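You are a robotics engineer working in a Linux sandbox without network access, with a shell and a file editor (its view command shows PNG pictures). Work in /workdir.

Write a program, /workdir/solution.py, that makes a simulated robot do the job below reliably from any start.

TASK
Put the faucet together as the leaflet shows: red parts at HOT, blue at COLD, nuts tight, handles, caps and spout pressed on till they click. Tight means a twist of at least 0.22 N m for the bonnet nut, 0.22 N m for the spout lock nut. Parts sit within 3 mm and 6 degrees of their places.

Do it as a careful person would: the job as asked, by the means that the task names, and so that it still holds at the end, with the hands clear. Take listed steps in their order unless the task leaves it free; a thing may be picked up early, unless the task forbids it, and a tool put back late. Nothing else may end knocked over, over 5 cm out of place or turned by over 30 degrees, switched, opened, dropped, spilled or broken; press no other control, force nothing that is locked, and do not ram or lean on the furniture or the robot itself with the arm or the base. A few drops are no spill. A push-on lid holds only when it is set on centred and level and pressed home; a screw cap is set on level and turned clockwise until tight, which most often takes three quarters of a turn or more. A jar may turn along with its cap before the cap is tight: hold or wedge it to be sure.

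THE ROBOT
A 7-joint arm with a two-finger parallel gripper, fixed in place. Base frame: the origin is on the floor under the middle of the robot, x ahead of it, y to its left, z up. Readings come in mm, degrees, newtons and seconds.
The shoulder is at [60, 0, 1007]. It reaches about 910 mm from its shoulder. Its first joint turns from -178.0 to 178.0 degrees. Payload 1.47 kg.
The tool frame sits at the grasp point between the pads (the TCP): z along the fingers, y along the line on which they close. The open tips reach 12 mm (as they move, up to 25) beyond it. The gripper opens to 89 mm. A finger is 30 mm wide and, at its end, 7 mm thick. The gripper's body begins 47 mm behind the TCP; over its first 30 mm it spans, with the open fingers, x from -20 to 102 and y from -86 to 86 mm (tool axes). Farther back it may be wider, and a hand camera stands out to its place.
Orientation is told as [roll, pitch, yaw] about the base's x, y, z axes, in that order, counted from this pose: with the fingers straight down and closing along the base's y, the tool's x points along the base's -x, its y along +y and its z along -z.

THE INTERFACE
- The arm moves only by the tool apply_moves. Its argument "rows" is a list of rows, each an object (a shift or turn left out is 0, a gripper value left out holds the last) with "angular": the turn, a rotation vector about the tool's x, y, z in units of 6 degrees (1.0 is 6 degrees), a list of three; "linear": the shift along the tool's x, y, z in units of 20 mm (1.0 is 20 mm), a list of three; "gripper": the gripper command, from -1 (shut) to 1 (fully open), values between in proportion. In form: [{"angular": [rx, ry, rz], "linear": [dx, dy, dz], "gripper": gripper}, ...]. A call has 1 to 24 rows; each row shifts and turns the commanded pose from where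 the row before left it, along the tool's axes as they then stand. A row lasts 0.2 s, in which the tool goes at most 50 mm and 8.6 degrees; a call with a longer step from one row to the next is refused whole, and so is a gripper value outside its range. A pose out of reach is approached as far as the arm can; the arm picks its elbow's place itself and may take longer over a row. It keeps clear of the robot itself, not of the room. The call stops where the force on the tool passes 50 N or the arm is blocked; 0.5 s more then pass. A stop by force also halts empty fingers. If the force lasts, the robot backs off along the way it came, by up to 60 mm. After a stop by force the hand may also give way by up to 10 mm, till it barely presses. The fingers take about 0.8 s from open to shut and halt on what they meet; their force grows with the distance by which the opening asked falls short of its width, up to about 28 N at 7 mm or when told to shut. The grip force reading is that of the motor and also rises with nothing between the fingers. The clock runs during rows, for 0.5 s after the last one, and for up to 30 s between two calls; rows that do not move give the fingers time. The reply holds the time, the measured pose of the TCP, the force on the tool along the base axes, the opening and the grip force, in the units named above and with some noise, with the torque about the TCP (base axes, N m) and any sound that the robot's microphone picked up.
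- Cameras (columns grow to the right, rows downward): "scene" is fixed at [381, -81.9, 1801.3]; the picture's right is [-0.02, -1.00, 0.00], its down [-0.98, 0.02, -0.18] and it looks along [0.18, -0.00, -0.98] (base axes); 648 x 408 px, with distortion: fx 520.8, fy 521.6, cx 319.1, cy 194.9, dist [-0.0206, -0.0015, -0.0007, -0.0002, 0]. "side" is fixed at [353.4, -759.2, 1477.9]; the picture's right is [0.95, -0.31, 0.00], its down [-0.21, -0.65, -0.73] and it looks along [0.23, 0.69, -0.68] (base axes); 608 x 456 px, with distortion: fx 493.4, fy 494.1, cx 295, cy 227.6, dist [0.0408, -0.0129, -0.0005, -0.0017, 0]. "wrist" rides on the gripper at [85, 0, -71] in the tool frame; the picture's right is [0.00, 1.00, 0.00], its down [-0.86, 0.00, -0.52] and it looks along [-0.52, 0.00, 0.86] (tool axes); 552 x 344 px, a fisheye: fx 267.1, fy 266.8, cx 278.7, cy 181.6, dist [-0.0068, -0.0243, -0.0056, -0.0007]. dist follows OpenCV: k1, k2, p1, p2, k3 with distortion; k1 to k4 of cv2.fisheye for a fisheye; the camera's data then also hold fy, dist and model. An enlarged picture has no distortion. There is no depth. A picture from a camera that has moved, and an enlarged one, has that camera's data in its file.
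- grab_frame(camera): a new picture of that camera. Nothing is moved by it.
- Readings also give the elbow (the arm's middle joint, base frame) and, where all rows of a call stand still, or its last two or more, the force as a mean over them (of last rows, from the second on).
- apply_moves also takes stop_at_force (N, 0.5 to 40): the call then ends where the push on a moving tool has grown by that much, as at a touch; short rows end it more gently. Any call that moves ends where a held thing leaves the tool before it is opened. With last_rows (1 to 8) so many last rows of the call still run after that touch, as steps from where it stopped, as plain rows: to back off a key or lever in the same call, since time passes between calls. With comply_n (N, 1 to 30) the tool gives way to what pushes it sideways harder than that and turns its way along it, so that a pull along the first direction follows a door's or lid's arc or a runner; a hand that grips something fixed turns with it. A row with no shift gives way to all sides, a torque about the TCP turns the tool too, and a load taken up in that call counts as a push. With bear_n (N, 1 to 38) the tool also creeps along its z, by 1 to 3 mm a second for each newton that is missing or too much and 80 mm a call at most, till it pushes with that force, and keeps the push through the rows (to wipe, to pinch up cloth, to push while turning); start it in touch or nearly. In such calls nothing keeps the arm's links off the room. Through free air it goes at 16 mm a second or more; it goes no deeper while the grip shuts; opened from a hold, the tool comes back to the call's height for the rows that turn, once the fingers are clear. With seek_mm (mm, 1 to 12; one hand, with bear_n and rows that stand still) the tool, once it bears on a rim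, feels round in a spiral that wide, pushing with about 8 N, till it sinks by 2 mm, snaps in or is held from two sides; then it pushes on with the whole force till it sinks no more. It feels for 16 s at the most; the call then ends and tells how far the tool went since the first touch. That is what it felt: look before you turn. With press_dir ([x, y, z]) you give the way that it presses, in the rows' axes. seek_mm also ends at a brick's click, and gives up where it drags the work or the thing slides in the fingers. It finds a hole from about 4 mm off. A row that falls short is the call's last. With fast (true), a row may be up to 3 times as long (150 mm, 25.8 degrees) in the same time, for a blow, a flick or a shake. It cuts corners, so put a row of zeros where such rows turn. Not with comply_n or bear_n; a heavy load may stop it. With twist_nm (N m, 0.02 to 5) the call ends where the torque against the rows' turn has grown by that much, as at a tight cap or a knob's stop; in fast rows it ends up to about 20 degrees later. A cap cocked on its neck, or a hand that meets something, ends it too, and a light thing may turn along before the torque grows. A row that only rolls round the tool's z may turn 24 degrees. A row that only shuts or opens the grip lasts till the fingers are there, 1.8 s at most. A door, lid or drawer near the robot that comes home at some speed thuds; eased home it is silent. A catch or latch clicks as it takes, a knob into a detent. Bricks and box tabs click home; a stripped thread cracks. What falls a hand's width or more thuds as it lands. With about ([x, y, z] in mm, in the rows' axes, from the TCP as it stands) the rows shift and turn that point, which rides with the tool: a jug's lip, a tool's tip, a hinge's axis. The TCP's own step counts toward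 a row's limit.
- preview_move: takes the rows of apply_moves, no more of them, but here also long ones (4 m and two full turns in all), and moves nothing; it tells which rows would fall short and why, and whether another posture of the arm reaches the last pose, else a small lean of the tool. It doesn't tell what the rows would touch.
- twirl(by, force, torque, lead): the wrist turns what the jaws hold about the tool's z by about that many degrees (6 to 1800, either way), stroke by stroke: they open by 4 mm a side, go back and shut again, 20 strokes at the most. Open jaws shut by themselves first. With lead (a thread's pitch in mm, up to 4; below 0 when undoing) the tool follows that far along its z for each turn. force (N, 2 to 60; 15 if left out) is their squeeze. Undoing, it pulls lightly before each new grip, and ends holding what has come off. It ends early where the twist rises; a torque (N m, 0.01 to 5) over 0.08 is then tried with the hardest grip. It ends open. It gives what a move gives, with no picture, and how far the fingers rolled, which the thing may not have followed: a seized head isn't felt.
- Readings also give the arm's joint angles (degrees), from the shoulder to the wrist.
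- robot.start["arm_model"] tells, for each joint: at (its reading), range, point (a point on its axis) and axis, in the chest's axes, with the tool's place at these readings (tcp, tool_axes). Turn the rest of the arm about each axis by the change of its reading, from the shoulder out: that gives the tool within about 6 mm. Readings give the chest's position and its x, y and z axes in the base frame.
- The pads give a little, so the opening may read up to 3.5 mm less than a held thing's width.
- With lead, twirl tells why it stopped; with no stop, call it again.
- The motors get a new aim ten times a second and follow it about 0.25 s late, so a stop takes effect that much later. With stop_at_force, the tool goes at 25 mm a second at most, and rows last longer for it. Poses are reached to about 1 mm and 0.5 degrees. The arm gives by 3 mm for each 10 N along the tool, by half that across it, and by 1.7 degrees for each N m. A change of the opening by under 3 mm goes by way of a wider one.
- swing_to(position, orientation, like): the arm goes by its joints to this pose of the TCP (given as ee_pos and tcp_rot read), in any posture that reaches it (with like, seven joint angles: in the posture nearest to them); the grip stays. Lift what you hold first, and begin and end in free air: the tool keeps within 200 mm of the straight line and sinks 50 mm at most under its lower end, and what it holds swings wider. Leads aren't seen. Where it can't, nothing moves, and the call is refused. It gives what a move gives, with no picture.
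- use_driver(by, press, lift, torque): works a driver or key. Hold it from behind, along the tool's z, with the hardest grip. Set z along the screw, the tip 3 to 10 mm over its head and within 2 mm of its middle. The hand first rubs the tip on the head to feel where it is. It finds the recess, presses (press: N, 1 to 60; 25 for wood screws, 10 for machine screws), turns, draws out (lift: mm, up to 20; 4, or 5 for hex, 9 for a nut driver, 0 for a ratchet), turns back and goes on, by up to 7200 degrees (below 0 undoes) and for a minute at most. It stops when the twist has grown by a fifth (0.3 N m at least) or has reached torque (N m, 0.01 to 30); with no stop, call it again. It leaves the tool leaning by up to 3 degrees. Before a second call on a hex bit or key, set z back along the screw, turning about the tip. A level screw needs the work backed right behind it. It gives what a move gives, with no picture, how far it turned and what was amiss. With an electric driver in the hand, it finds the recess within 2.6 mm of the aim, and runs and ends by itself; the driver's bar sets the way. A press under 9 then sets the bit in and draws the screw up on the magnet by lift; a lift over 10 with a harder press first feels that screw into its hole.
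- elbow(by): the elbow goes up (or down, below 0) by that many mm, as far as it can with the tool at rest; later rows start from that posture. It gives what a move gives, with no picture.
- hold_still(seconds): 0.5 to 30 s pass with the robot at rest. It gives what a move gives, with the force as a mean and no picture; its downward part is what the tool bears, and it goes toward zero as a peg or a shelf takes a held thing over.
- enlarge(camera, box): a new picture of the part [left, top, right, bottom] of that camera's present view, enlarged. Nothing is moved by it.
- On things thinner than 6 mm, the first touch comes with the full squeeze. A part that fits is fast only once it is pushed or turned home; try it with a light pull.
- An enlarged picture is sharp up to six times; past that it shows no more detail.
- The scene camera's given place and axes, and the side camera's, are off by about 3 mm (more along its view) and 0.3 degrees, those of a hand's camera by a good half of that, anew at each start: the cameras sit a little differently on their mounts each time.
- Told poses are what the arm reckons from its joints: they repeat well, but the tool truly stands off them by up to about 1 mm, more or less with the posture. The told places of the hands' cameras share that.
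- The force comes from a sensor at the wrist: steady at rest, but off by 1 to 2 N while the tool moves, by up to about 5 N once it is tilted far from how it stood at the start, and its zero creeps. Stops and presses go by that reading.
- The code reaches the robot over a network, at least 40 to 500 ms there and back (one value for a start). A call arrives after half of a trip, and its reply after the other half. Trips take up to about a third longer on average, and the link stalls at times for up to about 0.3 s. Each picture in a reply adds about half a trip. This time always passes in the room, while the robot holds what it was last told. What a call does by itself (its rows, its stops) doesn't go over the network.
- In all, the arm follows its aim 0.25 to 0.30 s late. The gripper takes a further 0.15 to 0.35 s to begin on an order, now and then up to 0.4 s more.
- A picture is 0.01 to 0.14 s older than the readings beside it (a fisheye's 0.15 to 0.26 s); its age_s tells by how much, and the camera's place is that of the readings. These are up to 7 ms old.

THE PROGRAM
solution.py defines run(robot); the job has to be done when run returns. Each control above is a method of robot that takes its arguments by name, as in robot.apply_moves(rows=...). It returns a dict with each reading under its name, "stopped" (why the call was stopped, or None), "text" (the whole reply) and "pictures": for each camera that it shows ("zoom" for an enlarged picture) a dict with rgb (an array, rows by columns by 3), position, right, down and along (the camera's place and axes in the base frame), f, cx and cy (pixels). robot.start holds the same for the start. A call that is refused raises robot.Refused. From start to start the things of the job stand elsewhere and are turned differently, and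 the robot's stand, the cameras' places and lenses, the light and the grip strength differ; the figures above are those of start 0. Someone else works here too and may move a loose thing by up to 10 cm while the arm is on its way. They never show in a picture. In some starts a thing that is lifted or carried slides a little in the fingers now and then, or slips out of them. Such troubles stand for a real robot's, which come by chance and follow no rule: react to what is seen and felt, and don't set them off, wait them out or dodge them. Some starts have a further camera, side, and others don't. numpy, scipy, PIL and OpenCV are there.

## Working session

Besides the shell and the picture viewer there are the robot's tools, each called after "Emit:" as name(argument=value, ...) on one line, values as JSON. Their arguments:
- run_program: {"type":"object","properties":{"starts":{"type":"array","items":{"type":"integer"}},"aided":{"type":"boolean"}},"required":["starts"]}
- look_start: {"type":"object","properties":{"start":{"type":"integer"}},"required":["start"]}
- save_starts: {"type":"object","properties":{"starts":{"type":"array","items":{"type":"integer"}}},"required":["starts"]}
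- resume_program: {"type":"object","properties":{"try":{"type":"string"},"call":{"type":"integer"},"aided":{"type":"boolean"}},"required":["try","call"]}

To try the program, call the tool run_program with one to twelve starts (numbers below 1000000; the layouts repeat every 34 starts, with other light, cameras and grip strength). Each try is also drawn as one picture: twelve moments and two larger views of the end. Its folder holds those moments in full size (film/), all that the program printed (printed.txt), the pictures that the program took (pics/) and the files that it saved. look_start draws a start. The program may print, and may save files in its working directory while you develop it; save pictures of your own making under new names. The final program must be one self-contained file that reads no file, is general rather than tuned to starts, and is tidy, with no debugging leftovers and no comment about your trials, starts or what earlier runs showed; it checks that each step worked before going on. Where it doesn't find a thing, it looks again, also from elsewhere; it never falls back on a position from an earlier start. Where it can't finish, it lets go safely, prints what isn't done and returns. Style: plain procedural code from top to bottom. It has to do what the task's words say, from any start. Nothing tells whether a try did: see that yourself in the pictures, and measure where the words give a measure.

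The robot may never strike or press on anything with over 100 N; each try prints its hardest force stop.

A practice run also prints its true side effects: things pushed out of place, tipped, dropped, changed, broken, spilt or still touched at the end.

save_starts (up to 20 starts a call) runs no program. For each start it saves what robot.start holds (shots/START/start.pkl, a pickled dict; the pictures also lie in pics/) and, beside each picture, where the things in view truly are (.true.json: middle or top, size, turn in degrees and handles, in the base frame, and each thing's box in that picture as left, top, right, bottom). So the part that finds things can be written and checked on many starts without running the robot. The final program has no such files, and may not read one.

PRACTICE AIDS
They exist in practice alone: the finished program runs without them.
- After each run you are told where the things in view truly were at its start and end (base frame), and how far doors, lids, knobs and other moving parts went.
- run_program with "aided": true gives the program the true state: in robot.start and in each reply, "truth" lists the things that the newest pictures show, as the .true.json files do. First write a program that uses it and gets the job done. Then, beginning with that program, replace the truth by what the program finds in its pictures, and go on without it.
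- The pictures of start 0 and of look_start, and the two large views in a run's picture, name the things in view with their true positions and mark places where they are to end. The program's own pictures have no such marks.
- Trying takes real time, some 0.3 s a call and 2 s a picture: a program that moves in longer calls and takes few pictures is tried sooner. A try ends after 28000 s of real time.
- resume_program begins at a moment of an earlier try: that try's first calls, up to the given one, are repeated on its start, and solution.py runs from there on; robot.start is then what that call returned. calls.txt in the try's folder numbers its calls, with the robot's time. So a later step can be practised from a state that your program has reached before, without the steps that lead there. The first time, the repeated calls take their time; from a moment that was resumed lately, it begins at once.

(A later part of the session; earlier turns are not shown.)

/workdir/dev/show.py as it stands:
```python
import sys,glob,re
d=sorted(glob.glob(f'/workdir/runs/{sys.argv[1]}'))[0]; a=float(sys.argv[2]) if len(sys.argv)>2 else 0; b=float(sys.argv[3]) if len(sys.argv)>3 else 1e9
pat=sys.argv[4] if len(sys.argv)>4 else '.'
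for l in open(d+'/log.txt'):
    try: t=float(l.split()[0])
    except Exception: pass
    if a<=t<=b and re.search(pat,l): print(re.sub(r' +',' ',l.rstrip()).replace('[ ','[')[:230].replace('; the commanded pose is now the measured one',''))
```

Emit:
run_program(starts=[46,37,68,69,70,71,72,73,74,75])

```text
start 46: the program ran to its end; ended at 1058 s after 401 calls; force stops 0; side effects: none; picture: runs/038_start46/film.png
truly, at the start (base frame, mm): base ring middle [391.0, 452.0, 744.0], turned 123.0 degrees; base ring middle [495.0, 197.0, 744.0], turned -134.0 degrees; base ring middle [722.0, 46.0, 744.0], turned -147.0 degrees; red cartridge middle [410.0, 576.0, 771.0], turned 89.0 degrees; tall trim bell middle [318.0, 399.0, 757.0], turned -67.0 degrees; blue cartridge middle [430.0, 404.0, 771.0], turned 51.0 degrees; tall trim bell middle [606.0, 184.0, 757.0], turned 144.0 degrees; low spout collar middle [578.0, 273.0, 751.0], turned -56.0 degrees; lift rod middle [491.0, 605.0, 805.0], turned -45.0 degrees; bonnet nut middle [417.0, 328.0, 751.0], turned 169.0 degrees; cross handle middle [490.0, 508.0, 753.0], turned 20.0 degrees; red index cap middle [476.0, 378.0, 747.0], turned 145.0 degrees; bonnet nut middle [555.0, 132.0, 751.0], turned -93.0 degrees; cross handle middle [680.0, 122.0, 753.0], turned -24.0 degrees; blue index cap middle [629.0, 241.0, 747.0], turned -60.0 degrees; spout lock nut middle [525.0, 326.0, 746.0], turned 70.0 degrees
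truly, at the end (base frame, mm): base ring middle [554.0, 457.0, 802.0], turned 111.0 degrees; base ring middle [626.0, 385.0, 802.0], turned -125.0 degrees; base ring middle [697.0, 314.0, 802.0], turned -14.0 degrees; red cartridge middle [554.0, 456.0, 829.0], turned 73.0 degrees; tall trim bell middle [555.0, 457.0, 823.0], turned -82.0 degrees; blue cartridge middle [698.0, 313.0, 829.0], turned -73.0 degrees; tall trim bell middle [697.0, 314.0, 823.0], turned 46.0 degrees; low spout collar middle [625.0, 386.0, 817.0], turned -50.0 degrees; lift rod middle [652.0, 412.0, 813.0], turned -65.0 degrees; bonnet nut middle [554.0, 457.0, 823.0], turned 149.0 degrees; cross handle middle [554.0, 457.0, 859.0], turned 45.0 degrees; red index cap middle [554.0, 457.0, 874.0], turned 148.0 degrees; bonnet nut middle [698.0, 314.0, 823.0], turned 20.0 degrees; cross handle middle [698.0, 314.0, 859.0], turned -44.0 degrees; blue index cap middle [698.0, 314.0, 874.0], turned -56.0 degrees; spout lock nut middle [626.0, 385.0, 812.0], turned 57.0 degrees
ring at COLD: the ring is not in the fingers
The faucet is put together.

start 37: the program ran to its end; ended at 1051 s after 419 calls; force stops 0; side effects: none; picture: runs/038_start37/film.png
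truly, at the start (base frame, mm): base ring middle [253.0, 283.0, 744.0], turned -88.0 degrees; base ring middle [461.0, 116.0, 744.0], turned -45.0 degrees; base ring middle [741.0, -34.0, 744.0], turned -113.0 degrees; red cartridge middle [384.0, 160.0, 771.0], turned 119.0 degrees; tall trim bell middle [376.0, 276.0, 757.0], turned 140.0 degrees; blue cartridge middle [534.0, 572.0, 771.0], turned -165.0 degrees; tall trim bell middle [568.0, -2.0, 757.0], turned 32.0 degrees; low spout collar middle [532.0, 167.0, 751.0], turned -21.0 degrees; lift rod middle [456.0, 499.0, 805.0], turned -45.0 degrees; bonnet nut middle [420.0, 215.0, 751.0], turned 76.0 degrees; cross handle middle [301.0, 379.0, 753.0], turned 15.0 degrees; red index cap middle [396.0, 344.0, 747.0], turned -177.0 degrees; bonnet nut middle [514.0, 71.0, 751.0], turned -59.0 degrees; cross handle middle [661.0, 70.0, 753.0], turned -44.0 degrees; blue index cap middle [586.0, 97.0, 747.0], turned 48.0 degrees; spout lock nut middle [463.0, 267.0, 746.0], turned -32.0 degrees
truly, at the end (base frame, mm): base ring middle [591.0, 280.0, 802.0], turned -118.0 degrees; base ring middle [519.0, 351.0, 802.0], turned -24.0 degrees; base ring middle [662.0, 207.0, 802.0], turned -87.0 degrees; red cartridge middle [518.0, 351.0, 829.0], turned 125.0 degrees; tall trim bell middle [519.0, 352.0, 823.0], turned 136.0 degrees; blue cartridge middle [662.0, 207.0, 829.0], turned 162.0 degrees; tall trim bell middle [662.0, 208.0, 823.0], turned 51.0 degrees; low spout collar middle [590.0, 280.0, 817.0], turned -12.0 degrees; lift rod middle [617.0, 307.0, 813.0], turned -67.0 degrees; bonnet nut middle [519.0, 351.0, 823.0], turned 63.0 degrees; cross handle middle [519.0, 351.0, 859.0], turned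 -45.0 degrees; red index cap middle [519.0, 351.0, 874.0], turned 174.0 degrees; bonnet nut middle [662.0, 208.0, 823.0], turned -69.0 degrees; cross handle middle [662.0, 208.0, 859.0], turned -45.0 degrees; blue index cap middle [662.0, 208.0, 874.0], turned 57.0 degrees; spout lock nut middle [590.0, 279.0, 812.0], turned -54.0 degrees
lock nut on the middle post: the lock nut is not in the fingers
The faucet is put together.

start 68: the program ran to its end; ended at 2596 s after 910 calls; force stops 0; side effects: none; picture: runs/038_start68/film.png
truly, at the start (base frame, mm): base ring middle [546.0, 157.0, 744.0], turned 176.0 degrees; base ring middle [531.0, -110.0, 744.0], turned 157.0 degrees; base ring middle [511.0, -378.0, 744.0], turned -83.0 degrees; red cartridge middle [775.0, 166.0, 771.0], turned -51.0 degrees; tall trim bell middle [711.0, 184.0, 757.0], turned 176.0 degrees; blue cartridge middle [597.0, 3.0, 771.0], turned -56.0 degrees; tall trim bell middle [596.0, -370.0, 757.0], turned -165.0 degrees; low spout collar middle [539.0, 75.0, 751.0], turned 132.0 degrees; lift rod middle [775.0, 130.0, 805.0], turned -90.0 degrees; bonnet nut middle [534.0, -4.0, 751.0], turned 22.0 degrees; cross handle middle [644.0, 62.0, 753.0], turned -177.0 degrees; red index cap middle [624.0, -45.0, 747.0], turned -93.0 degrees; bonnet nut middle [515.0, -250.0, 751.0], turned 155.0 degrees; cross handle middle [600.0, -223.0, 753.0], turned -1.0 degrees; blue index cap middle [599.0, -150.0, 747.0], turned -21.0 degrees; spout lock nut middle [615.0, -94.0, 746.0], turned 163.0 degrees
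truly, at the end (base frame, mm): base ring middle [715.0, -121.0, 802.0], turned 152.0 degrees; base ring middle [714.0, -19.0, 802.0], turned 168.0 degrees; base ring middle [715.0, -222.0, 802.0], turned -61.0 degrees; red cartridge middle [715.0, -19.0, 829.0], turned -76.0 degrees; tall trim bell middle [715.0, -20.0, 823.0], turned 159.0 degrees; blue cartridge middle [715.0, -222.0, 829.0], turned -75.0 degrees; tall trim bell middle [715.0, -222.0, 823.0], turned -149.0 degrees; low spout collar middle [714.0, -120.0, 817.0], turned 115.0 degrees; lift rod middle [754.0, -121.0, 813.0], turned -110.0 degrees; bonnet nut middle [715.0, -19.0, 823.0], turned -2.0 degrees; cross handle middle [715.0, -19.0, 859.0], turned 179.0 degrees; red index cap middle [715.0, -19.0, 874.0], turned -90.0 degrees; bonnet nut middle [715.0, -222.0, 823.0], turned 146.0 degrees; cross handle middle [715.0, -222.0, 859.0], turned 0.0 degrees; blue index cap middle [715.0, -222.0, 874.0], turned -99.0 degrees; spout lock nut middle [715.0, -120.0, 812.0], turned 151.0 degrees
red cartridge at HOT: the arm was stopped on its way
spout on the middle post: the arm was stopped on its way
spout on the middle post: the spout is not in the fingers
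spout on the middle post: there is no room to take the spout
spout on the middle post: there is no room to take the spout
spout on the middle post: the arm was stopped on its way
spout on the middle post: the spout is not in the fingers
Not done: spout on the middle post

start 69: the program ran to its end; ended at 1592 s after 571 calls; force stops 0; side effects: faucet rod on the floor; picture: runs/038_start69/film.png
truly, at the start (base frame, mm): base ring middle [413.0, 325.0, 744.0], turned 40.0 degrees; base ring middle [521.0, 208.0, 744.0], turned -51.0 degrees; base ring middle [774.0, 96.0, 744.0], turned -7.0 degrees; red cartridge middle [455.0, 577.0, 771.0], turned -14.0 degrees; tall trim bell middle [340.0, 445.0, 757.0], turned -37.0 degrees; blue cartridge middle [505.0, 467.0, 771.0], turned -27.0 degrees; tall trim bell middle [659.0, 78.0, 757.0], turned 40.0 degrees; low spout collar middle [608.0, 234.0, 751.0], turned 43.0 degrees; lift rod middle [527.0, 569.0, 805.0], turned -45.0 degrees; bonnet nut middle [446.0, 251.0, 751.0], turned -32.0 degrees; cross handle middle [455.0, 401.0, 753.0], turned -43.0 degrees; red index cap middle [498.0, 325.0, 747.0], turned -69.0 degrees; bonnet nut middle [566.0, 149.0, 751.0], turned 166.0 degrees; cross handle middle [706.0, 159.0, 753.0], turned 93.0 degrees; blue index cap middle [647.0, 195.0, 747.0], turned -38.0 degrees; spout lock nut middle [559.0, 311.0, 746.0], turned -9.0 degrees
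truly, at the end (base frame, mm): base ring middle [589.0, 422.0, 802.0], turned 36.0 degrees; base ring middle [661.0, 349.0, 802.0], turned -44.0 degrees; base ring middle [733.0, 278.0, 802.0], turned 9.0 degrees; red cartridge middle [590.0, 422.0, 829.0], turned -31.0 degrees; tall trim bell middle [589.0, 421.0, 823.0], turned -56.0 degrees; blue cartridge middle [734.0, 278.0, 829.0], turned 81.0 degrees; tall trim bell middle [733.0, 279.0, 823.0], turned -170.0 degrees; low spout collar middle [662.0, 350.0, 817.0], turned 50.0 degrees; lift rod middle [445.0, -384.0, 6.0], turned 154.0 degrees; bonnet nut middle [589.0, 422.0, 823.0], turned -40.0 degrees; cross handle middle [589.0, 422.0, 859.0], turned -48.0 degrees; red index cap middle [589.0, 422.0, 874.0], turned -68.0 degrees; bonnet nut middle [733.0, 278.0, 823.0], turned -73.0 degrees; cross handle middle [733.0, 278.0, 859.0], turned 45.0 degrees; blue index cap middle [733.0, 278.0, 874.0], turned -33.0 degrees; spout lock nut middle [661.0, 350.0, 812.0], turned -11.0 degrees
rod in its hole: the arm was stopped on its way
rod in its hole: there is no room to take the rod
rod in its hole: the rod was not found
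rod in its hole: the rod could not be lifted
rod in its hole: no free spot on the table
rod in its hole: no free spot on the table
taking the hand clear: no free spot on the table
taking the hand clear: no free spot on the table
taking the hand clear: no free spot on the table
Not done: rod in its hole; spout on the middle post

start 70: the program ran to its end; ended at 1209 s after 510 calls; force stops 0; side effects: none; picture: runs/038_start70/film.png
truly, at the start (base frame, mm): base ring middle [226.0, 495.0, 744.0], turned 91.0 degrees; base ring middle [319.0, 243.0, 744.0], turned 67.0 degrees; base ring middle [493.0, 52.0, 744.0], turned -44.0 degrees; red cartridge middle [263.0, 367.0, 771.0], turned 78.0 degrees; tall trim bell middle [143.0, 436.0, 757.0], turned -132.0 degrees; blue cartridge middle [317.0, 662.0, 771.0], turned -129.0 degrees; tall trim bell middle [467.0, 132.0, 757.0], turned -32.0 degrees; low spout collar middle [441.0, 295.0, 751.0], turned -40.0 degrees; lift rod middle [350.0, 605.0, 805.0], turned -45.0 degrees; bonnet nut middle [277.0, 305.0, 751.0], turned -35.0 degrees; cross handle middle [311.0, 426.0, 753.0], turned 105.0 degrees; red index cap middle [375.0, 372.0, 747.0], turned -117.0 degrees; bonnet nut middle [389.0, 164.0, 751.0], turned 134.0 degrees; cross handle middle [580.0, 117.0, 753.0], turned -145.0 degrees; blue index cap middle [536.0, 209.0, 747.0], turned 159.0 degrees; spout lock nut middle [338.0, 334.0, 746.0], turned 72.0 degrees
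truly, at the end (base frame, mm): base ring middle [412.0, 457.0, 802.0], turned 72.0 degrees; base ring middle [484.0, 385.0, 802.0], turned 65.0 degrees; base ring middle [555.0, 314.0, 802.0], turned -18.0 degrees; red cartridge middle [412.0, 457.0, 829.0], turned 68.0 degrees; tall trim bell middle [412.0, 456.0, 823.0], turned -154.0 degrees; blue cartridge middle [556.0, 313.0, 829.0], turned -162.0 degrees; tall trim bell middle [556.0, 315.0, 823.0], turned -15.0 degrees; low spout collar middle [484.0, 386.0, 817.0], turned -36.0 degrees; lift rod middle [511.0, 413.0, 813.0], turned -67.0 degrees; bonnet nut middle [412.0, 457.0, 823.0], turned -51.0 degrees; cross handle middle [412.0, 457.0, 859.0], turned 135.0 degrees; red index cap middle [412.0, 457.0, 874.0], turned -114.0 degrees; bonnet nut middle [556.0, 314.0, 823.0], turned 124.0 degrees; cross handle middle [556.0, 314.0, 859.0], turned -135.0 degrees; blue index cap middle [556.0, 314.0, 874.0], turned 169.0 degrees; spout lock nut middle [484.0, 385.0, 812.0], turned 44.0 degrees
spout on the middle post: the arm was stopped on its way
The faucet is put together.

start 71: the program ran to its end; ended at 1008 s after 365 calls; force stops 0; side effects: none; picture: runs/038_start71/film.png
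truly, at the start (base frame, mm): base ring middle [253.0, 283.0, 744.0], turned -88.0 degrees; base ring middle [461.0, 116.0, 744.0], turned -45.0 degrees; base ring middle [741.0, -34.0, 744.0], turned -113.0 degrees; red cartridge middle [384.0, 159.0, 771.0], turned 119.0 degrees; tall trim bell middle [376.0, 276.0, 757.0], turned 140.0 degrees; blue cartridge middle [534.0, 572.0, 771.0], turned -165.0 degrees; tall trim bell middle [568.0, -2.0, 757.0], turned 32.0 degrees; low spout collar middle [532.0, 166.0, 751.0], turned -22.0 degrees; lift rod middle [456.0, 499.0, 805.0], turned -45.0 degrees; bonnet nut middle [420.0, 215.0, 751.0], turned 76.0 degrees; cross handle middle [301.0, 378.0, 753.0], turned 15.0 degrees; red index cap middle [396.0, 344.0, 747.0], turned -177.0 degrees; bonnet nut middle [514.0, 71.0, 751.0], turned -59.0 degrees; cross handle middle [661.0, 70.0, 753.0], turned -44.0 degrees; blue index cap middle [586.0, 97.0, 747.0], turned 48.0 degrees; spout lock nut middle [463.0, 267.0, 746.0], turned -32.0 degrees
truly, at the end (base frame, mm): base ring middle [591.0, 279.0, 802.0], turned -115.0 degrees; base ring middle [519.0, 352.0, 802.0], turned -24.0 degrees; base ring middle [663.0, 207.0, 802.0], turned -91.0 degrees; red cartridge middle [518.0, 351.0, 829.0], turned 128.0 degrees; tall trim bell middle [518.0, 351.0, 823.0], turned 136.0 degrees; blue cartridge middle [663.0, 208.0, 829.0], turned 162.0 degrees; tall trim bell middle [662.0, 208.0, 823.0], turned 51.0 degrees; low spout collar middle [591.0, 279.0, 817.0], turned -13.0 degrees; lift rod middle [618.0, 306.0, 813.0], turned -68.0 degrees; bonnet nut middle [519.0, 351.0, 823.0], turned 61.0 degrees; cross handle middle [519.0, 351.0, 859.0], turned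 -46.0 degrees; red index cap middle [519.0, 351.0, 874.0], turned 174.0 degrees; bonnet nut middle [662.0, 207.0, 823.0], turned -68.0 degrees; cross handle middle [662.0, 207.0, 859.0], turned -47.0 degrees; blue index cap middle [662.0, 207.0, 874.0], turned 58.0 degrees; spout lock nut middle [590.0, 279.0, 812.0], turned -52.0 degrees
The faucet is put together.

start 72: the program ran to its end; ended at 1123 s after 398 calls; force stops 0; side effects: none; picture: runs/038_start72/film.png
truly, at the start (base frame, mm): base ring middle [233.0, 319.0, 744.0], turned -168.0 degrees; base ring middle [436.0, 240.0, 744.0], turned 45.0 degrees; base ring middle [579.0, -8.0, 744.0], turned -89.0 degrees; red cartridge middle [388.0, 482.0, 771.0], turned 110.0 degrees; tall trim bell middle [179.0, 426.0, 757.0], turned 29.0 degrees; blue cartridge middle [293.0, 557.0, 771.0], turned 145.0 degrees; tall trim bell middle [509.0, 79.0, 757.0], turned -42.0 degrees; low spout collar middle [665.0, 233.0, 751.0], turned -16.0 degrees; lift rod middle [385.0, 569.0, 805.0], turned -45.0 degrees; bonnet nut middle [285.0, 255.0, 751.0], turned -146.0 degrees; cross handle middle [279.0, 392.0, 753.0], turned -37.0 degrees; red index cap middle [365.0, 306.0, 747.0], turned -50.0 degrees; bonnet nut middle [389.0, 169.0, 751.0], turned 46.0 degrees; cross handle middle [628.0, 72.0, 753.0], turned 155.0 degrees; blue index cap middle [498.0, 206.0, 747.0], turned 105.0 degrees; spout lock nut middle [351.0, 222.0, 746.0], turned -121.0 degrees
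truly, at the end (base frame, mm): base ring middle [519.0, 350.0, 802.0], turned 169.0 degrees; base ring middle [447.0, 422.0, 802.0], turned 59.0 degrees; base ring middle [592.0, 278.0, 802.0], turned -60.0 degrees; red cartridge middle [447.0, 422.0, 829.0], turned 103.0 degrees; tall trim bell middle [448.0, 422.0, 823.0], turned 2.0 degrees; blue cartridge middle [592.0, 279.0, 829.0], turned 104.0 degrees; tall trim bell middle [592.0, 279.0, 823.0], turned -20.0 degrees; low spout collar middle [519.0, 350.0, 817.0], turned 0.0 degrees; lift rod middle [545.0, 377.0, 813.0], turned -67.0 degrees; bonnet nut middle [448.0, 422.0, 823.0], turned -169.0 degrees; cross handle middle [448.0, 422.0, 859.0], turned -44.0 degrees; red index cap middle [448.0, 422.0, 874.0], turned -48.0 degrees; bonnet nut middle [592.0, 278.0, 823.0], turned 25.0 degrees; cross handle middle [592.0, 278.0, 859.0], turned 135.0 degrees; blue index cap middle [592.0, 278.0, 874.0], turned 108.0 degrees; spout lock nut middle [520.0, 350.0, 812.0], turned -145.0 degrees
lock nut on the middle post: the arm was stopped on its way
The faucet is put together.

start 73: the program ran to its end; ended at 1129 s after 431 calls; force stops 0; side effects: none; picture: runs/038_start73/film.png
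truly, at the start (base frame, mm): base ring middle [342.0, 509.0, 744.0], turned -179.0 degrees; base ring middle [442.0, 314.0, 744.0], turned 32.0 degrees; base ring middle [677.0, 80.0, 744.0], turned -40.0 degrees; red cartridge middle [521.0, 557.0, 771.0], turned -154.0 degrees; tall trim bell middle [300.0, 422.0, 757.0], turned -48.0 degrees; blue cartridge middle [339.0, 375.0, 771.0], turned 42.0 degrees; tall trim bell middle [709.0, 169.0, 757.0], turned 149.0 degrees; low spout collar middle [603.0, 263.0, 751.0], turned -9.0 degrees; lift rod middle [491.0, 605.0, 805.0], turned -45.0 degrees; bonnet nut middle [346.0, 317.0, 751.0], turned 143.0 degrees; cross handle middle [456.0, 461.0, 753.0], turned 161.0 degrees; red index cap middle [527.0, 394.0, 747.0], turned -30.0 degrees; bonnet nut middle [534.0, 162.0, 751.0], turned 133.0 degrees; cross handle middle [605.0, 126.0, 753.0], turned 18.0 degrees; blue index cap middle [480.0, 267.0, 747.0], turned 142.0 degrees; spout lock nut middle [545.0, 317.0, 746.0], turned 80.0 degrees
truly, at the end (base frame, mm): base ring middle [626.0, 385.0, 802.0], turned 154.0 degrees; base ring middle [554.0, 458.0, 802.0], turned 35.0 degrees; base ring middle [698.0, 313.0, 802.0], turned 73.0 degrees; red cartridge middle [554.0, 457.0, 829.0], turned -162.0 degrees; tall trim bell middle [554.0, 456.0, 823.0], turned -65.0 degrees; blue cartridge middle [697.0, 314.0, 829.0], turned 121.0 degrees; tall trim bell middle [698.0, 314.0, 823.0], turned 162.0 degrees; low spout collar middle [626.0, 386.0, 817.0], turned 0.0 degrees; lift rod middle [653.0, 413.0, 813.0], turned -65.0 degrees; bonnet nut middle [554.0, 457.0, 823.0], turned 118.0 degrees; cross handle middle [554.0, 457.0, 859.0], turned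 136.0 degrees; red index cap middle [554.0, 457.0, 874.0], turned -28.0 degrees; bonnet nut middle [698.0, 314.0, 823.0], turned 14.0 degrees; cross handle middle [698.0, 314.0, 859.0], turned 135.0 degrees; blue index cap middle [698.0, 314.0, 874.0], turned 135.0 degrees; spout lock nut middle [626.0, 385.0, 812.0], turned 69.0 degrees
handle at COLD: no free way for the hand
The faucet is put together.

start 74: the program ran to its end; ended at 1485 s after 594 calls; force stops 0; side effects: none; picture: runs/038_start74/film.png
truly, at the start (base frame, mm): base ring middle [363.0, 199.0, 744.0], turned -41.0 degrees; base ring middle [489.0, 95.0, 744.0], turned -54.0 degrees; base ring middle [655.0, -122.0, 744.0], turned 45.0 degrees; red cartridge middle [377.0, 282.0, 771.0], turned 131.0 degrees; tall trim bell middle [311.0, 313.0, 757.0], turned 160.0 degrees; blue cartridge middle [487.0, 148.0, 771.0], turned -155.0 degrees; tall trim bell middle [529.0, 202.0, 757.0], turned -116.0 degrees; low spout collar middle [631.0, 67.0, 751.0], turned -37.0 degrees; lift rod middle [491.0, 463.0, 805.0], turned -45.0 degrees; bonnet nut middle [437.0, 169.0, 751.0], turned 112.0 degrees; cross handle middle [444.0, 338.0, 753.0], turned 42.0 degrees; red index cap middle [461.0, 249.0, 747.0], turned -57.0 degrees; bonnet nut middle [527.0, 25.0, 751.0], turned -157.0 degrees; cross handle middle [685.0, -10.0, 753.0], turned -49.0 degrees; blue index cap middle [661.0, 123.0, 747.0], turned -52.0 degrees; spout lock nut middle [586.0, 147.0, 746.0], turned 155.0 degrees
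truly, at the end (base frame, mm): base ring middle [554.0, 316.0, 802.0], turned -42.0 degrees; base ring middle [626.0, 244.0, 802.0], turned -53.0 degrees; base ring middle [698.0, 171.0, 802.0], turned 72.0 degrees; red cartridge middle [553.0, 315.0, 829.0], turned 121.0 degrees; tall trim bell middle [699.0, 172.0, 823.0], turned 123.0 degrees; blue cartridge middle [698.0, 173.0, 829.0], turned -160.0 degrees; tall trim bell middle [553.0, 315.0, 823.0], turned -106.0 degrees; low spout collar middle [625.0, 244.0, 817.0], turned -21.0 degrees; lift rod middle [652.0, 270.0, 813.0], turned -53.0 degrees; bonnet nut middle [554.0, 316.0, 823.0], turned 101.0 degrees; cross handle middle [698.0, 172.0, 859.0], turned 45.0 degrees; red index cap middle [554.0, 316.0, 874.0], turned -57.0 degrees; bonnet nut middle [698.0, 172.0, 823.0], turned -168.0 degrees; cross handle middle [554.0, 316.0, 859.0], turned -45.0 degrees; blue index cap middle [698.0, 172.0, 874.0], turned -22.0 degrees; spout lock nut middle [626.0, 244.0, 812.0], turned 150.0 degrees
ring on the middle post: the ring did not go on
The faucet is put together.

start 75: the program ran to its end; ended at 2001 s after 749 calls; force stops 0; side effects: none; picture: runs/038_start75/film.png
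truly, at the start (base frame, mm): base ring middle [354.0, 514.0, 744.0], turned -126.0 degrees; base ring middle [460.0, 127.0, 744.0], turned 133.0 degrees; base ring middle [650.0, -76.0, 744.0], turned -158.0 degrees; red cartridge middle [406.0, 208.0, 771.0], turned 53.0 degrees; tall trim bell middle [254.0, 354.0, 757.0], turned -127.0 degrees; blue cartridge middle [296.0, 294.0, 771.0], turned -65.0 degrees; tall trim bell middle [710.0, 134.0, 757.0], turned -36.0 degrees; low spout collar middle [529.0, 186.0, 751.0], turned -46.0 degrees; lift rod middle [456.0, 499.0, 805.0], turned -45.0 degrees; bonnet nut middle [360.0, 244.0, 751.0], turned 130.0 degrees; cross handle middle [437.0, 377.0, 753.0], turned 141.0 degrees; red index cap middle [368.0, 326.0, 747.0], turned -15.0 degrees; bonnet nut middle [513.0, 83.0, 751.0], turned 44.0 degrees; cross handle middle [615.0, 23.0, 753.0], turned 99.0 degrees; blue index cap middle [573.0, 77.0, 747.0], turned -150.0 degrees; spout lock nut middle [468.0, 220.0, 746.0], turned -48.0 degrees
truly, at the end (base frame, mm): base ring middle [663.0, 208.0, 802.0], turned -167.0 degrees; base ring middle [518.0, 351.0, 802.0], turned 153.0 degrees; base ring middle [591.0, 279.0, 802.0], turned -124.0 degrees; red cartridge middle [519.0, 352.0, 829.0], turned 59.0 degrees; tall trim bell middle [519.0, 352.0, 823.0], turned -151.0 degrees; blue cartridge middle [662.0, 208.0, 829.0], turned -97.0 degrees; tall trim bell middle [662.0, 208.0, 823.0], turned -29.0 degrees; low spout collar middle [590.0, 280.0, 817.0], turned -39.0 degrees; lift rod middle [617.0, 306.0, 813.0], turned -68.0 degrees; bonnet nut middle [519.0, 351.0, 823.0], turned 110.0 degrees; cross handle middle [519.0, 351.0, 859.0],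 turned 135.0 degrees; red index cap middle [519.0, 351.0, 874.0], turned -24.0 degrees; bonnet nut middle [662.0, 208.0, 823.0], turned 36.0 degrees; cross handle middle [662.0, 208.0, 859.0], turned 135.0 degrees; blue index cap middle [662.0, 208.0, 874.0], turned -140.0 degrees; spout lock nut middle [590.0, 279.0, 812.0], turned -60.0 degrees
ring at COLD: the ring was not found
ring at COLD: the ring was not found
ring at COLD: the ring is not where it was
ring at COLD: the ring was not found
bonnet nut at COLD: the arm was stopped on its way
The faucet is put together.
```

```bash
cd /workdir; python3 dev/show.py 038_start68 | sed -n '/STEP spout/,$p' | grep -v "finds\|fitted spout\|swing\|swung" | head -44 | cut -c1-215
```

```text
 1182 == STEP spout on the middle post real 755 calls 333
 1182 pick spout [55.4 -250.1 748. ] pose [34.6 -251.1 868.9 0.1 30. ] side 0 slack 14
 1185 fit 84 look_closely spout at [55.3 -249.9 748. ] d [-0.1 0.2 0. ] rot [0. 0. 0.4] share 0.83 n 76
 1191 picked open 20.8 grip 28.2 held [-43. -1. 115.] j [-34.7, 54.1, 5.8, 62.2, 17.5, 39.2, -43.5]
 1200 ease left 0.7 push [-0.4 0.3 -3. ]
 1207 ~ ['heard: thud', 'stopped in row 19: the held thing left the tool'] F [0.8 2. 0. ] open 0.0 pose [-94.7 -126.3 871.5 0.4 30.2]
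 1207 !! install Trouble the arm was stopped on its way | pose [-94.7 -126.3 871.5 0.4 30.2] open 0.0
 1216 fit 85 seen_on_mate spout at [0.1 0.2 846.7] d [0.1 0.2 0.7] rot [0. 0. 0.1] share 0.47 n 118
 1220 fit 86 seen_on_mate spout at [-0.4 0.1 828. ] d [-0.4 0.1 0. ] rot [0. 0. -0.] share 0.61 n 114
 1220 == STEP spout on the middle post real 776 calls 351
 1220 pick spout [-0.4 0.1 828. ] pose [-21.2 -0.9 948.9 -0. 30. ] side 0 slack 14
 1224 fit 87 look_closely spout at [-1.3 1. 828. ] d [0.1 -0. 0. ] rot [0. 0. -0.3] share 0.69 n 100
 1230 !! take Trouble the spout is not in the fingers | pose [-22.5 0.2 948.3 -0. 30.2] open 0.0
 1239 fit 88 seen_on_mate spout at [-0.1 -0. 847.2] d [-0.1 -0. -0.8] rot [0. 0. -0.1] share 0.42 n 118
 1244 fit 89 seen_on_mate spout at [0.1 -0.1 828. ] d [0.1 -0.1 0. ] rot [0. 0. -0.1] share 0.55 n 114
 1247 fit 90 seen_on_mate spout at [-0.2 -0.4 851.1] d [-0.2 -0.4 1.1] rot [0. 0. -0.8] share 0.54 n 114
 1300 identify 91 spout mid [-129.9 -168.8 754. ] tilt 92 facing 0 under 740.0 score 0.97 -> spout mid [-134.8 -191. 753.7] tilt 93 facing 122 under 740.0 score 0.70 26s
 1300 survey [('spout', [-64, -219, 757], 0.7)] missing []
 1300 == STEP spout on the middle post real 843 calls 377
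 1300 pick spout [-64.2 -219.4 757.3] pose [-92.8 -175.6 772.8 -58. 1. ] side 0 slack 8 spout mid [-134.8 -191. 753.7] tilt 93 facing 122 under 740.0 score 0.70 depth 7 hold (28, 52, 0) next 1
 1321 fit 92 look_closely spout at [-64. -219.4 757.3] d [0.2 0. 0. ] rot [0. -0. 0.1] share 0.81 n 145
 1329 picked open 28.1 grip 27.6 held [52.4 -1. 16.2] j [-18.5, 45.6, -11.8, 84.7, 10.3, 50.2, 24.6]
 1342 set down spout mid [-144.8 -220. 753.8] tilt 93 facing -144 under 739.8 score 0.70 pose [-164.4 -179.9 839.1 36.9 1.1] j [-37.6, 28.0, 6.8, 101.4, -2.8, 50.4, -66.5]
 1359 identify 93 spout mid [-144.8 -220. 753.8] tilt 93 facing -144 under 739.8 score 0.70 -> spout mid [-142.3 -219.8 754. ] tilt 93 facing -143 under 740.0 score 0.72 28s
 1359 pick spout [-119.7 -147.2 757.7] pose [-161. -179.2 773. 36.7 1. ] side 0 slack 8 spout mid [-142.3 -219.8 754. ] tilt 93 facing -143 under 740.0 score 0.72 depth 7 hold (28, 52, 0) next 1
 1380 fit 94 look_closely spout at [-119.9 -147.3 757.7] d [-0.2 -0.1 0. ] rot [0. 0. 0.2] share 0.78 n 144
 1388 picked open 28.1 grip 28.2 held [52.2 -1. 16.8] j [-35.8, 35.0, 4.9, 102.1, -2.7, 42.8, -66.8]
 1403 set down spout mid [-154.6 -189.6 753.8] tilt 93 facing 78 under 739.7 score 0.72 pose [-113.7 -206.7 839.6 -101.5 1.2] j [-13.0, 41.2, -24.0, 83.1, 16.9, 59.0, 61.4]
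 1415 identify 95 spout mid [-154.6 -189.6 753.8] tilt 93 facing 78 under 739.7 score 0.72 -> spout mid [-154.2 -186.7 753.3] tilt 92 facing 78 under 740.0 score 0.70 23s
 1415 pick spout [-122.9 -256. 756.6] pose [-113.3 -204.6 772.5 -101.7 1. ] side 0 slack 8 spout mid [-154.2 -186.7 753.3] tilt 92 facing 78 under 740.0 score 0.70 depth 7 hold (28, 52, 0) next 1
 1440 fit 96 look_closely spout at [-123. -256. 756.6] d [-0.1 -0.1 0. ] rot [0. -0. 0.2] share 0.82 n 144
 1448 picked open 28.1 grip 27.6 held [51.9 -1. 16.9] j [-13.3, 46.9, -22.7, 85.3, 19.6, 51.4, 59.5]
 1463 set down spout mid [-145.3 -259.4 753.4] tilt 92 facing -147 under 740.2 score 0.70 pose [-162.4 -218.4 838.5 33.8 1.1] j [-37.9, 32.1, 3.8, 94.8, -1.2, 52.9, -67.5]
 1480 identify 97 spout mid [-145.3 -259.4 753.4] tilt 92 facing -147 under 740.2 score 0.70 -> spout mid [-141.6 -258.8 753.6] tilt 93 facing -147 under 740.0 score 0.71 26s
 1480 pick spout [-114.9 -187.6 757.4] pose [-158. -217.2 773. 33.3 1. ] side 0 slack 8 spout mid [-141.6 -258.8 753.6] tilt 93 facing -147 under 740.0 score 0.71 depth 7 hold (28, 52, 0) next 1
 1500 fit 98 look_closely spout at [-115. -188. 757.4] d [-0.1 -0.3 0. ] rot [0. 0. 0.2] share 0.83 n 144
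 1507 picked open 28.1 grip 28.0 held [52.3 -1. 16.1] j [-36.3, 38.8, 2.2, 95.5, -0.5, 45.3, -67.5]
 1521 set down spout mid [-154.7 -190.1 753.4] tilt 92 facing 78 under 740.1 score 0.71 pose [-113.6 -206.1 837.6 -101.7 0.7] j [-12.2, 41.6, -25.3, 83.1, 18.7, 59.1, 60.4]
 1533 identify 99 spout mid [-154.7 -190.1 753.4] tilt 92 facing 78 under 740.1 score 0.71 -> spout mid [-153.8 -186.6 753.5] tilt 93 facing 78 under 740.0 score 0.71 24s
 1533 pick spout [-122.7 -255.9 757.1] pose [-112.9 -204.6 772.8 -101.9 1. ] side 0 slack 8 spout mid [-153.8 -186.6 753.5] tilt 93 facing 78 under 740.0 score 0.71 depth 7 hold (28, 52, 0) next 1
 1558 fit 100 look_closely spout at [-122.5 -255.9 757.1] d [0.2 0. 0. ] rot [-0. 0. 0.3] share 0.79 n 144
 1565 picked open 28.1 grip 27.7 held [51.7 -1. 16.7] j [-12.9, 47.2, -23.5, 84.9, 20.8, 51.8, 59.4]
 1579 set down spout mid [-144.7 -260.1 753.6] tilt 92 facing -146 under 740.3 score 0.71 pose [-162.2 -218.9 838.2 33.6 1. ] j [-37.0, 32.1, 2.8, 94.7, -0.7, 52.9, -67.6]
 1597 identify 101 spout mid [-144.7 -260.1 753.6] tilt 92 facing -146 under 740.3 score 0.71 -> spout mid [-141.9 -259.7 753.3] tilt 93 facing -146 under 740.0 score 0.70 24s
```

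```bash
cd /workdir; python3 dev/show.py 038_start69 | sed -n '/STEP rod/,$p' | grep -v "fitted rod\|swing\|swung" | head -40 | cut -c1-215; echo; python3 dev/show.py 038_start70 | sed -n '/STEP spout/,$p' | grep -v "finds\|fitted spout\|swing\|swung" | head -12 | cut -c1-215
```

```text
 900 == STEP rod in its hole real 579 calls 270
 900 pick rod [59.9 250.4 744. ] pose [56.2 249. 875.3 0. 12. ] side 0 slack 14
 903 fit 77 look_closely rod at [60.1 249.8 744. ] d [0.3 0.4 0. ] rot [0. 0. 0.] share 0.93 n 58
 911 picked open 14.8 grip 27.5 held [-24. -1.4 129.4] j [46.0, 51.4, 9.1, 59.5, -9.9, 57.7, 10.2]
 920 ~ ['stopped in row 24: the held thing left the tool'] F [0.1 0.4 0.4] open 0.0 pose [-62.3 51.2 897. -13.2 12. ]
 920 !! install Trouble the arm was stopped on its way | pose [-62.3 51.2 897. -13.2 12. ] open 0.0
 922 ~ ['heard: thud, thud'] F [-0.1 0.4 0.4] open 0.0 pose [-62.4 51.4 897. -13.2 12. ]
 923 ~ ['heard: thud'] F [0.1 0.2 0.4] open 26.0 pose [-62.4 51.4 897. -13.2 12. ]
 929 fit 78 seen_on_mate rod at [41.2 1.6 787.8] d [-0.8 -1.4 -0.2] rot [-0.2 0.2 0. ] share 0.18 n 50
 933 fit 79 seen_on_mate rod at [43. -0.8 778.1] d [1. 0.2 0.1] rot [-0.1 -0.1 0. ] share 0.17 n 40
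 935 fit 80 seen_on_mate rod at [42.8 2.1 782.4] d [0.8 1.1 0.4] rot [-0.2 -0.4 0. ] share 0.18 n 44
 948 finds [] missing [('rod', None)] real 609
 948 finds [('rod', [-30, -79, 804], 88, 0.63), ('rod', [60, 250, 805], 0, 0.6), ('rod', [-14, 133, 804], 88, 0.55), ('rod', [-23, 126, 804], 88, 0.54), ('rod', [-81, 77, 746], 88, 0.34), ('rod', [-30, 92, 804], 88,
 964 identify 81 rod mid [-30.4 -78.6 803.6] tilt 88 facing 0 under 798.0 score 0.63 -> None 12s
 979 identify 82 rod mid [59.9 250.4 805. ] tilt 0 facing 0 under 744.0 score 0.60 -> None 11s
 997 identify 83 rod mid [-14.4 133.5 803.6] tilt 88 facing 0 under 798.0 score 0.55 -> None 12s
 1019 identify 84 rod mid [-23.1 126.3 803.6] tilt 88 facing 0 under 798.0 score 0.54 -> None 19s
 1047 finds [] missing [('rod', None)] real 682
 1047 finds [('rod', [70, -78, 746], 88, 0.95), ('rod', [71, 53, 746], 88, 0.94), ('rod', [43, 123, 804], 88, 0.91), ('rod', [-29, -92, 804], 88, 0.9), ('rod', [76, 167, 746], 88, 0.86), ('rod', [-56, -19, 746], 88,
 1061 identify 85 rod mid [70.3 -78.4 745.6] tilt 88 facing 0 under 740.0 score 0.95 -> rod mid [84.7 -97.8 748.6] tilt 86 facing 91 under 741.5 score 0.49 14s
 1061 survey [('spout', [56, -250, 748], 0.6), ('rod', [86, -159, 744], 0.49)] missing []
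 1061 == STEP rod in its hole real 698 calls 312
 1061 !! install Trouble there is no room to take the rod | pose [14.6 -99.2 899.3 21.2 17.8] open 88.8
 1086 finds [] missing [('rod', None)] real 716
 1086 finds [('rod', [-30, -77, 804], 88, 0.63), ('rod', [60, 250, 805], 0, 0.6), ('rod', [-24, 127, 804], 88, 0.59), ('rod', [-11, 134, 804], 88, 0.51), ('rod', [85, -98, 749], 86, 0.49), ('rod', [-33, 94, 804], 88
 1103 identify 86 rod mid [-30. -77.3 803.6] tilt 88 facing 0 under 798.0 score 0.63 -> None 12s
 1117 identify 87 rod mid [59.9 250.4 805. ] tilt 0 facing 0 under 744.0 score 0.60 -> None 10s
 1133 identify 88 rod mid [-23.7 126.6 803.6] tilt 88 facing 0 under 798.0 score 0.59 -> None 11s
 1155 identify 89 rod mid [-11.4 134.4 803.6] tilt 88 facing 0 under 798.0 score 0.51 -> None 14s
 1173 identify 90 rod mid [84.7 -97.8 748.6] tilt 86 facing 91 under 741.5 score 0.49 -> None 12s
 1195 finds [] missing [('rod', None)] real 790
 1195 finds [('rod', [70, -79, 746], 88, 0.95), ('rod', [71, 52, 746], 88, 0.94), ('rod', [43, 121, 804], 88, 0.91), ('rod', [-28, -94, 804], 88, 0.89), ('rod', [77, 168, 746], 88, 0.87), ('rod', [-56, -19, 746], 88
 1208 identify 91 rod mid [70.3 -78.8 745.6] tilt 88 facing 0 under 740.0 score 0.95 -> None 11s
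 1221 identify 92 rod mid [70.9 52.1 745.6] tilt 88 facing 0 under 740.0 score 0.94 -> None 11s
 1238 identify 93 rod mid [43.1 120.9 803.6] tilt 88 facing 0 under 798.0 score 0.91 -> None 13s
 1258 identify 94 rod mid [-27.8 -93.7 803.6] tilt 88 facing 0 under 798.0 score 0.89 -> None 16s
 1276 identify 95 rod mid [76.8 168.3 745.6] tilt 88 facing 0 under 740.0 score 0.87 -> None 12s
 1292 identify 96 rod mid [-56.1 -18.5 745.6] tilt 88 facing 0 under 740.0 score 0.83 -> None 12s
 1313 identify 97 rod mid [-205.1 84.8 745.6] tilt 88 facing 0 under 740.0 score 0.78 -> None 14s
 1339 identify 98 rod mid [-37.2 -107.9 803.6] tilt 88 facing 0 under 798.0 score 0.68 -> None 15s

 1024 == STEP spout on the middle post real 691 calls 337
 1024 pick spout [54.6 -249.9 748. ] pose [38.1 -249.4 866.1 -0.1 24. ] side 0 slack 14
 1026 fit 107 look_closely spout at [54.2 -249.8 748. ] d [0.6 0.1 0. ] rot [0. 0. 0.3] share 0.93 n 76
 1033 picked open 20.8 grip 20.8 held [-33.5 0.4 115.3] j [10.4, 31.7, 9.4, 98.8, 13.7, 28.9, -38.7]
 1041 ease left 0.8 push [-0.6 -0.1 -2.3]
 1048 ~ ['heard: thud', 'stopped in row 23: the held thing left the tool'] F [0.3 0.8 -0.2] open 0.0 pose [-89.7 -56.4 871.7 0.3 24.4]
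 1048 !! install Trouble the arm was stopped on its way | pose [-89.7 -56.4 871.7 0.3 24.4] open 0.0
 1057 fit 108 seen_on_mate spout at [-0.1 -0.2 837.6] d [-0.1 -0.2 -0.4] rot [0. 0. -0.2] share 0.33 n 140
 1062 fit 109 seen_on_mate spout at [-0.4 0.1 838.8] d [-0.4 0.1 0.8] rot [0. 0. 0.2] share 0.37 n 141
 1066 fit 110 seen_on_mate spout at [-0.2 -0.5 835.9] d [-0.2 -0.5 -0.1] rot [0. 0. -0.8] share 0.37 n 126
 1112 identify 111 spout mid [-101.6 -108.6 754. ] tilt 92 facing 0 under 740.0 score 0.97 -> spout mid [-73.5 -106.5 753.5] tilt 93 facing 126 under 740.0 score 0.73 25s
 1112 survey [('spout', [-73, -183, 757], 0.73)] missing []
```

```bash
cd /workdir; python3 dev/show.py 038_start73 | grep -B6 -A3 "!!" | grep -v "fitted\|settle" | cut -c1-190; echo; python3 dev/show.py 038_start74 | sed -n '/STEP ring on the middle/,/STEP ring at COLD/p' | grep -v "swing\|swung\|settle" | awk 'NR<14 || /!!|identify|STEP|thud/' | cut -c1-190; echo;  python3 dev/show.py 038_start75 | sed -n '/STEP ring at COLD/,/STEP red/p' | grep "!!\|identify\|thud\| pick\|finds" | cut -c1-200 | head -30
```

```text
 888 lower 4 gap 14.2 F [-0.3 -0. 0.6] xy [0.7 -100.7]
 893 fit 69 measure_mate stem at [2. -102.8 798. ] d [2. -1.2 0. ] rot [0. 0. 0.] share 0.84 n 31
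 897 lower 4 gap 14.1 F [-0.4 -0.7 -0.4] xy [1. -102.3]
 899 !! install Trouble no free way for the hand | pose [2.3 -102.7 903.8 135.4 -1.9] open 42.8
 913 set down handle mid [-144.9 -101.3 753.7] tilt 1 facing -128 under 740.5 score 0.73 pose [-145.4 -102.1 837. 96.8 -2.3] j [-1.1, 30.0, 26.8, 102.4, -19.5, 50.9, -106.7]
 927 finds [('handle', [-148, -102, 753], 0, 0.74), ('handle', [-147, -103, 753], 0, 0.72)] missing [('handle', None)] real 617
 942 identify 70 handle mid [-147.6 -102. 753. ] tilt 0 facing 51 under 740.0 score 0.74 -> handle mid [-147.2 -103.6 753. ] tilt 0 facing 50 under 740.0 score 0.60 20s

 71 == STEP ring on the middle post real 61 calls 29
 71 pick ring [-201.7 -8.7 740. ] pose [-201.7 -8.6 763.1 0. 0. ] side 0 slack 14
 74 fit 7 look_closely ring at [-202.1 -8.4 740. ] d [-0.4 0.2 0. ] rot [0. 0. 0.] share 0.93 n 76
 83 picked open 53.3 grip 27.4 held [-0.3 0. 23. ] j [-0.3, 16.6, 12.3, 135.1, -7.8, 29.0, -26.6]
 91 fit 8 fitted ring at [-31.6 -7.3 872.1] d [0.3 0.3 0.3] rot [0. 1. 0.] share 0.33 n 76
 91 fit 9 fitted ring at [-33.7 -7.9 877.1] d [0.2 0.4 -0.7] rot [0. -0.9 -0. ] share 0.76 n 76
 91 fit 10 fitted ring at [-33.4 -7.8 872.1] d [-0.4 0.4 0.3] rot [-0. -0.6 -0. ] share 0.64 n 76
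 91 fit 11 fitted ring at [-34. -8. 876.9] d [0.2 0.4 -0.5] rot [0. 2.5 0. ] share 0.82 n 76
 91 fit 12 fitted ring at [-31.2 -7.4 880. ] d [0.4 0.4 0.3] rot [-0. -1.5 0. ] share 0.79 n 76
 91 fit 13 measure_mate post at [-0.9 0.3 798. ] d [-0.9 0.3 0. ] rot [0. 0. 0.] share 0.79 n 52
 100 lower 4 gap 21.7 F [-0.6 -0. 0.5] xy [-1.3 0.4]
 105 fit 14 fitted ring at [-31.9 -5.2 871.7] d [1.1 -0. -0.3] rot [-0. 0.4 -0. ] share 0.79 n 75
 105 fit 15 fitted ring at [-31.9 -5.2 871.7] d [1.1 -0. -0.3] rot [-0. 0.4 -0. ] share 0.79 n 75
 333 !! install Trouble the ring did not go on | pose [2.2 0.8 889.7 11.4 0.2] open 52.1
 385 identify 32 ring mid [-202.6 -171.8 744. ] tilt 0 facing 0 under 740.0 score 0.88 -> ring mid [-203.1 -171.9 744. ] tilt 0 facing -4 under 740.0 score 0.82 13s
 385 == STEP ring on the middle post real 264 calls 158
 422 == STEP ring at COLD real 286 calls 172

 295 !! install Trouble the ring was not found | pose [-0.2 -1.2 866.2 -9.9 -0.9] open 62.5
 328 finds [('ring', [-2, 330, 744], 0, 0.51), ('ring', [-5, 331, 744], 0, 0.36)] missing [('ring', None)] real 229
 328 finds [('ring', [-214, -306, 767], 90, 0.47)] missing [('ring', None)] real 229
 344 identify 22 ring mid [-213.8 -306.2 767. ] tilt 90 facing 0 under 740.0 score 0.47 -> None 11s
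 369 finds [('ring', [-2, 330, 744], 0, 0.52), ('ring', [0, 329, 744], 0, 0.44)] missing [('ring', None)] real 255
 369 finds [('ring', [41, 114, 825], 90, 0.93), ('ring', [70, -128, 767], 90, 0.91), ('ring', [70, -61, 767], 90, 0.9), ('ring', [69, 120, 767], 90, 0.9), ('ring', [20, 170, 767], 90, 0.81), ('ring', 
 386 identify 23 ring mid [41.3 113.7 825. ] tilt 90 facing 0 under 798.0 score 0.93 -> None 12s
 408 identify 24 ring mid [69.7 -127.9 767. ] tilt 90 facing 0 under 740.0 score 0.91 -> None 13s
 431 identify 25 ring mid [70. -60.8 767. ] tilt 90 facing 0 under 740.0 score 0.90 -> None 15s
 453 identify 26 ring mid [20.3 170.1 767. ] tilt 90 facing 0 under 740.0 score 0.81 -> None 13s
 475 identify 27 ring mid [-207.7 86.6 767. ] tilt 90 facing 0 under 740.0 score 0.81 -> None 13s
 496 identify 28 ring mid [74.9 135.4 767. ] tilt 90 facing 0 under 740.0 score 0.79 -> None 13s
 519 identify 29 ring mid [-29. -108. 825.] tilt 90 facing 0 under 798.0 score 0.74 -> None 14s
 540 identify 30 ring mid [-56.1 -27.8 767. ] tilt 90 facing 0 under 740.0 score 0.73 -> None 14s
 540 !! install Trouble the ring was not found | pose [-54. -20.6 900.5 78.5 -11.9] open 88.8
 576 finds [('ring', [-2, 330, 744], 0, 0.43), ('ring', [-5, 330, 744], 0, 0.36)] missing [('ring', None)] real 387
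 576 finds [('ring', [-213, -306, 767], 90, 0.47)] missing [('ring', None)] real 388
 592 identify 34 ring mid [-213.4 -306.4 767. ] tilt 90 facing 0 under 740.0 score 0.47 -> None 14s
 616 finds [('ring', [-2, 330, 744], 0, 0.53), ('ring', [0, 329, 744], 0, 0.39)] missing [('ring', None)] real 421
 616 finds [('ring', [41, 114, 825], 90, 0.93), ('ring', [70, -128, 767], 90, 0.91), ('ring', [70, -61, 767], 90, 0.9), ('ring', [70, 120, 767], 90, 0.9), ('ring', [-207, 88, 767], 90, 0.83), ('ring',
 633 identify 35 ring mid [41.4 113.8 825. ] tilt 90 facing 0 under 798.0 score 0.93 -> None 13s
 654 identify 36 ring mid [69.6 -128. 767. ] tilt 90 facing 0 under 740.0 score 0.91 -> None 15s
 676 identify 37 ring mid [70. -60.8 767. ] tilt 90 facing 0 under 740.0 score 0.90 -> None 16s
 697 identify 38 ring mid [-207.3 87.5 767. ] tilt 90 facing 0 under 740.0 score 0.83 -> None 16s
 718 identify 39 ring mid [19.8 170.1 767. ] tilt 90 facing 0 under 740.0 score 0.80 -> None 17s
 738 identify 40 ring mid [75.2 136.4 767. ] tilt 90 facing 0 under 740.0 score 0.79 -> ring mid [84.2 128.8 767.7] tilt 95 facing 180 under 740.4 score 0.47 13s
 738 pick ring [88.2 128.8 768. ] pose [78.8 128.5 781.8 -0.1 21. ] side 0 slack 8 ring mid [84.2 128.8 767.7] tilt 95 facing 180 under 740.4 score 0.47 depth 7 hold (54, 4, 0) next 21
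 747 !! take Trouble the ring is not where it was | pose [78.8 128.9 842.1 -0.1 21.3] open 62.2
 765 finds [('ring', [-5, 331, 744], 0, 0.39), ('ring', [0, 329, 744], 0, 0.37)] missing [('ring', None)] real 526
 765 finds [('ring', [84, 129, 768], 95, 0.47), ('ring', [-214, -306, 767], 90, 0.47)] missing [('ring', None)] real 526
```

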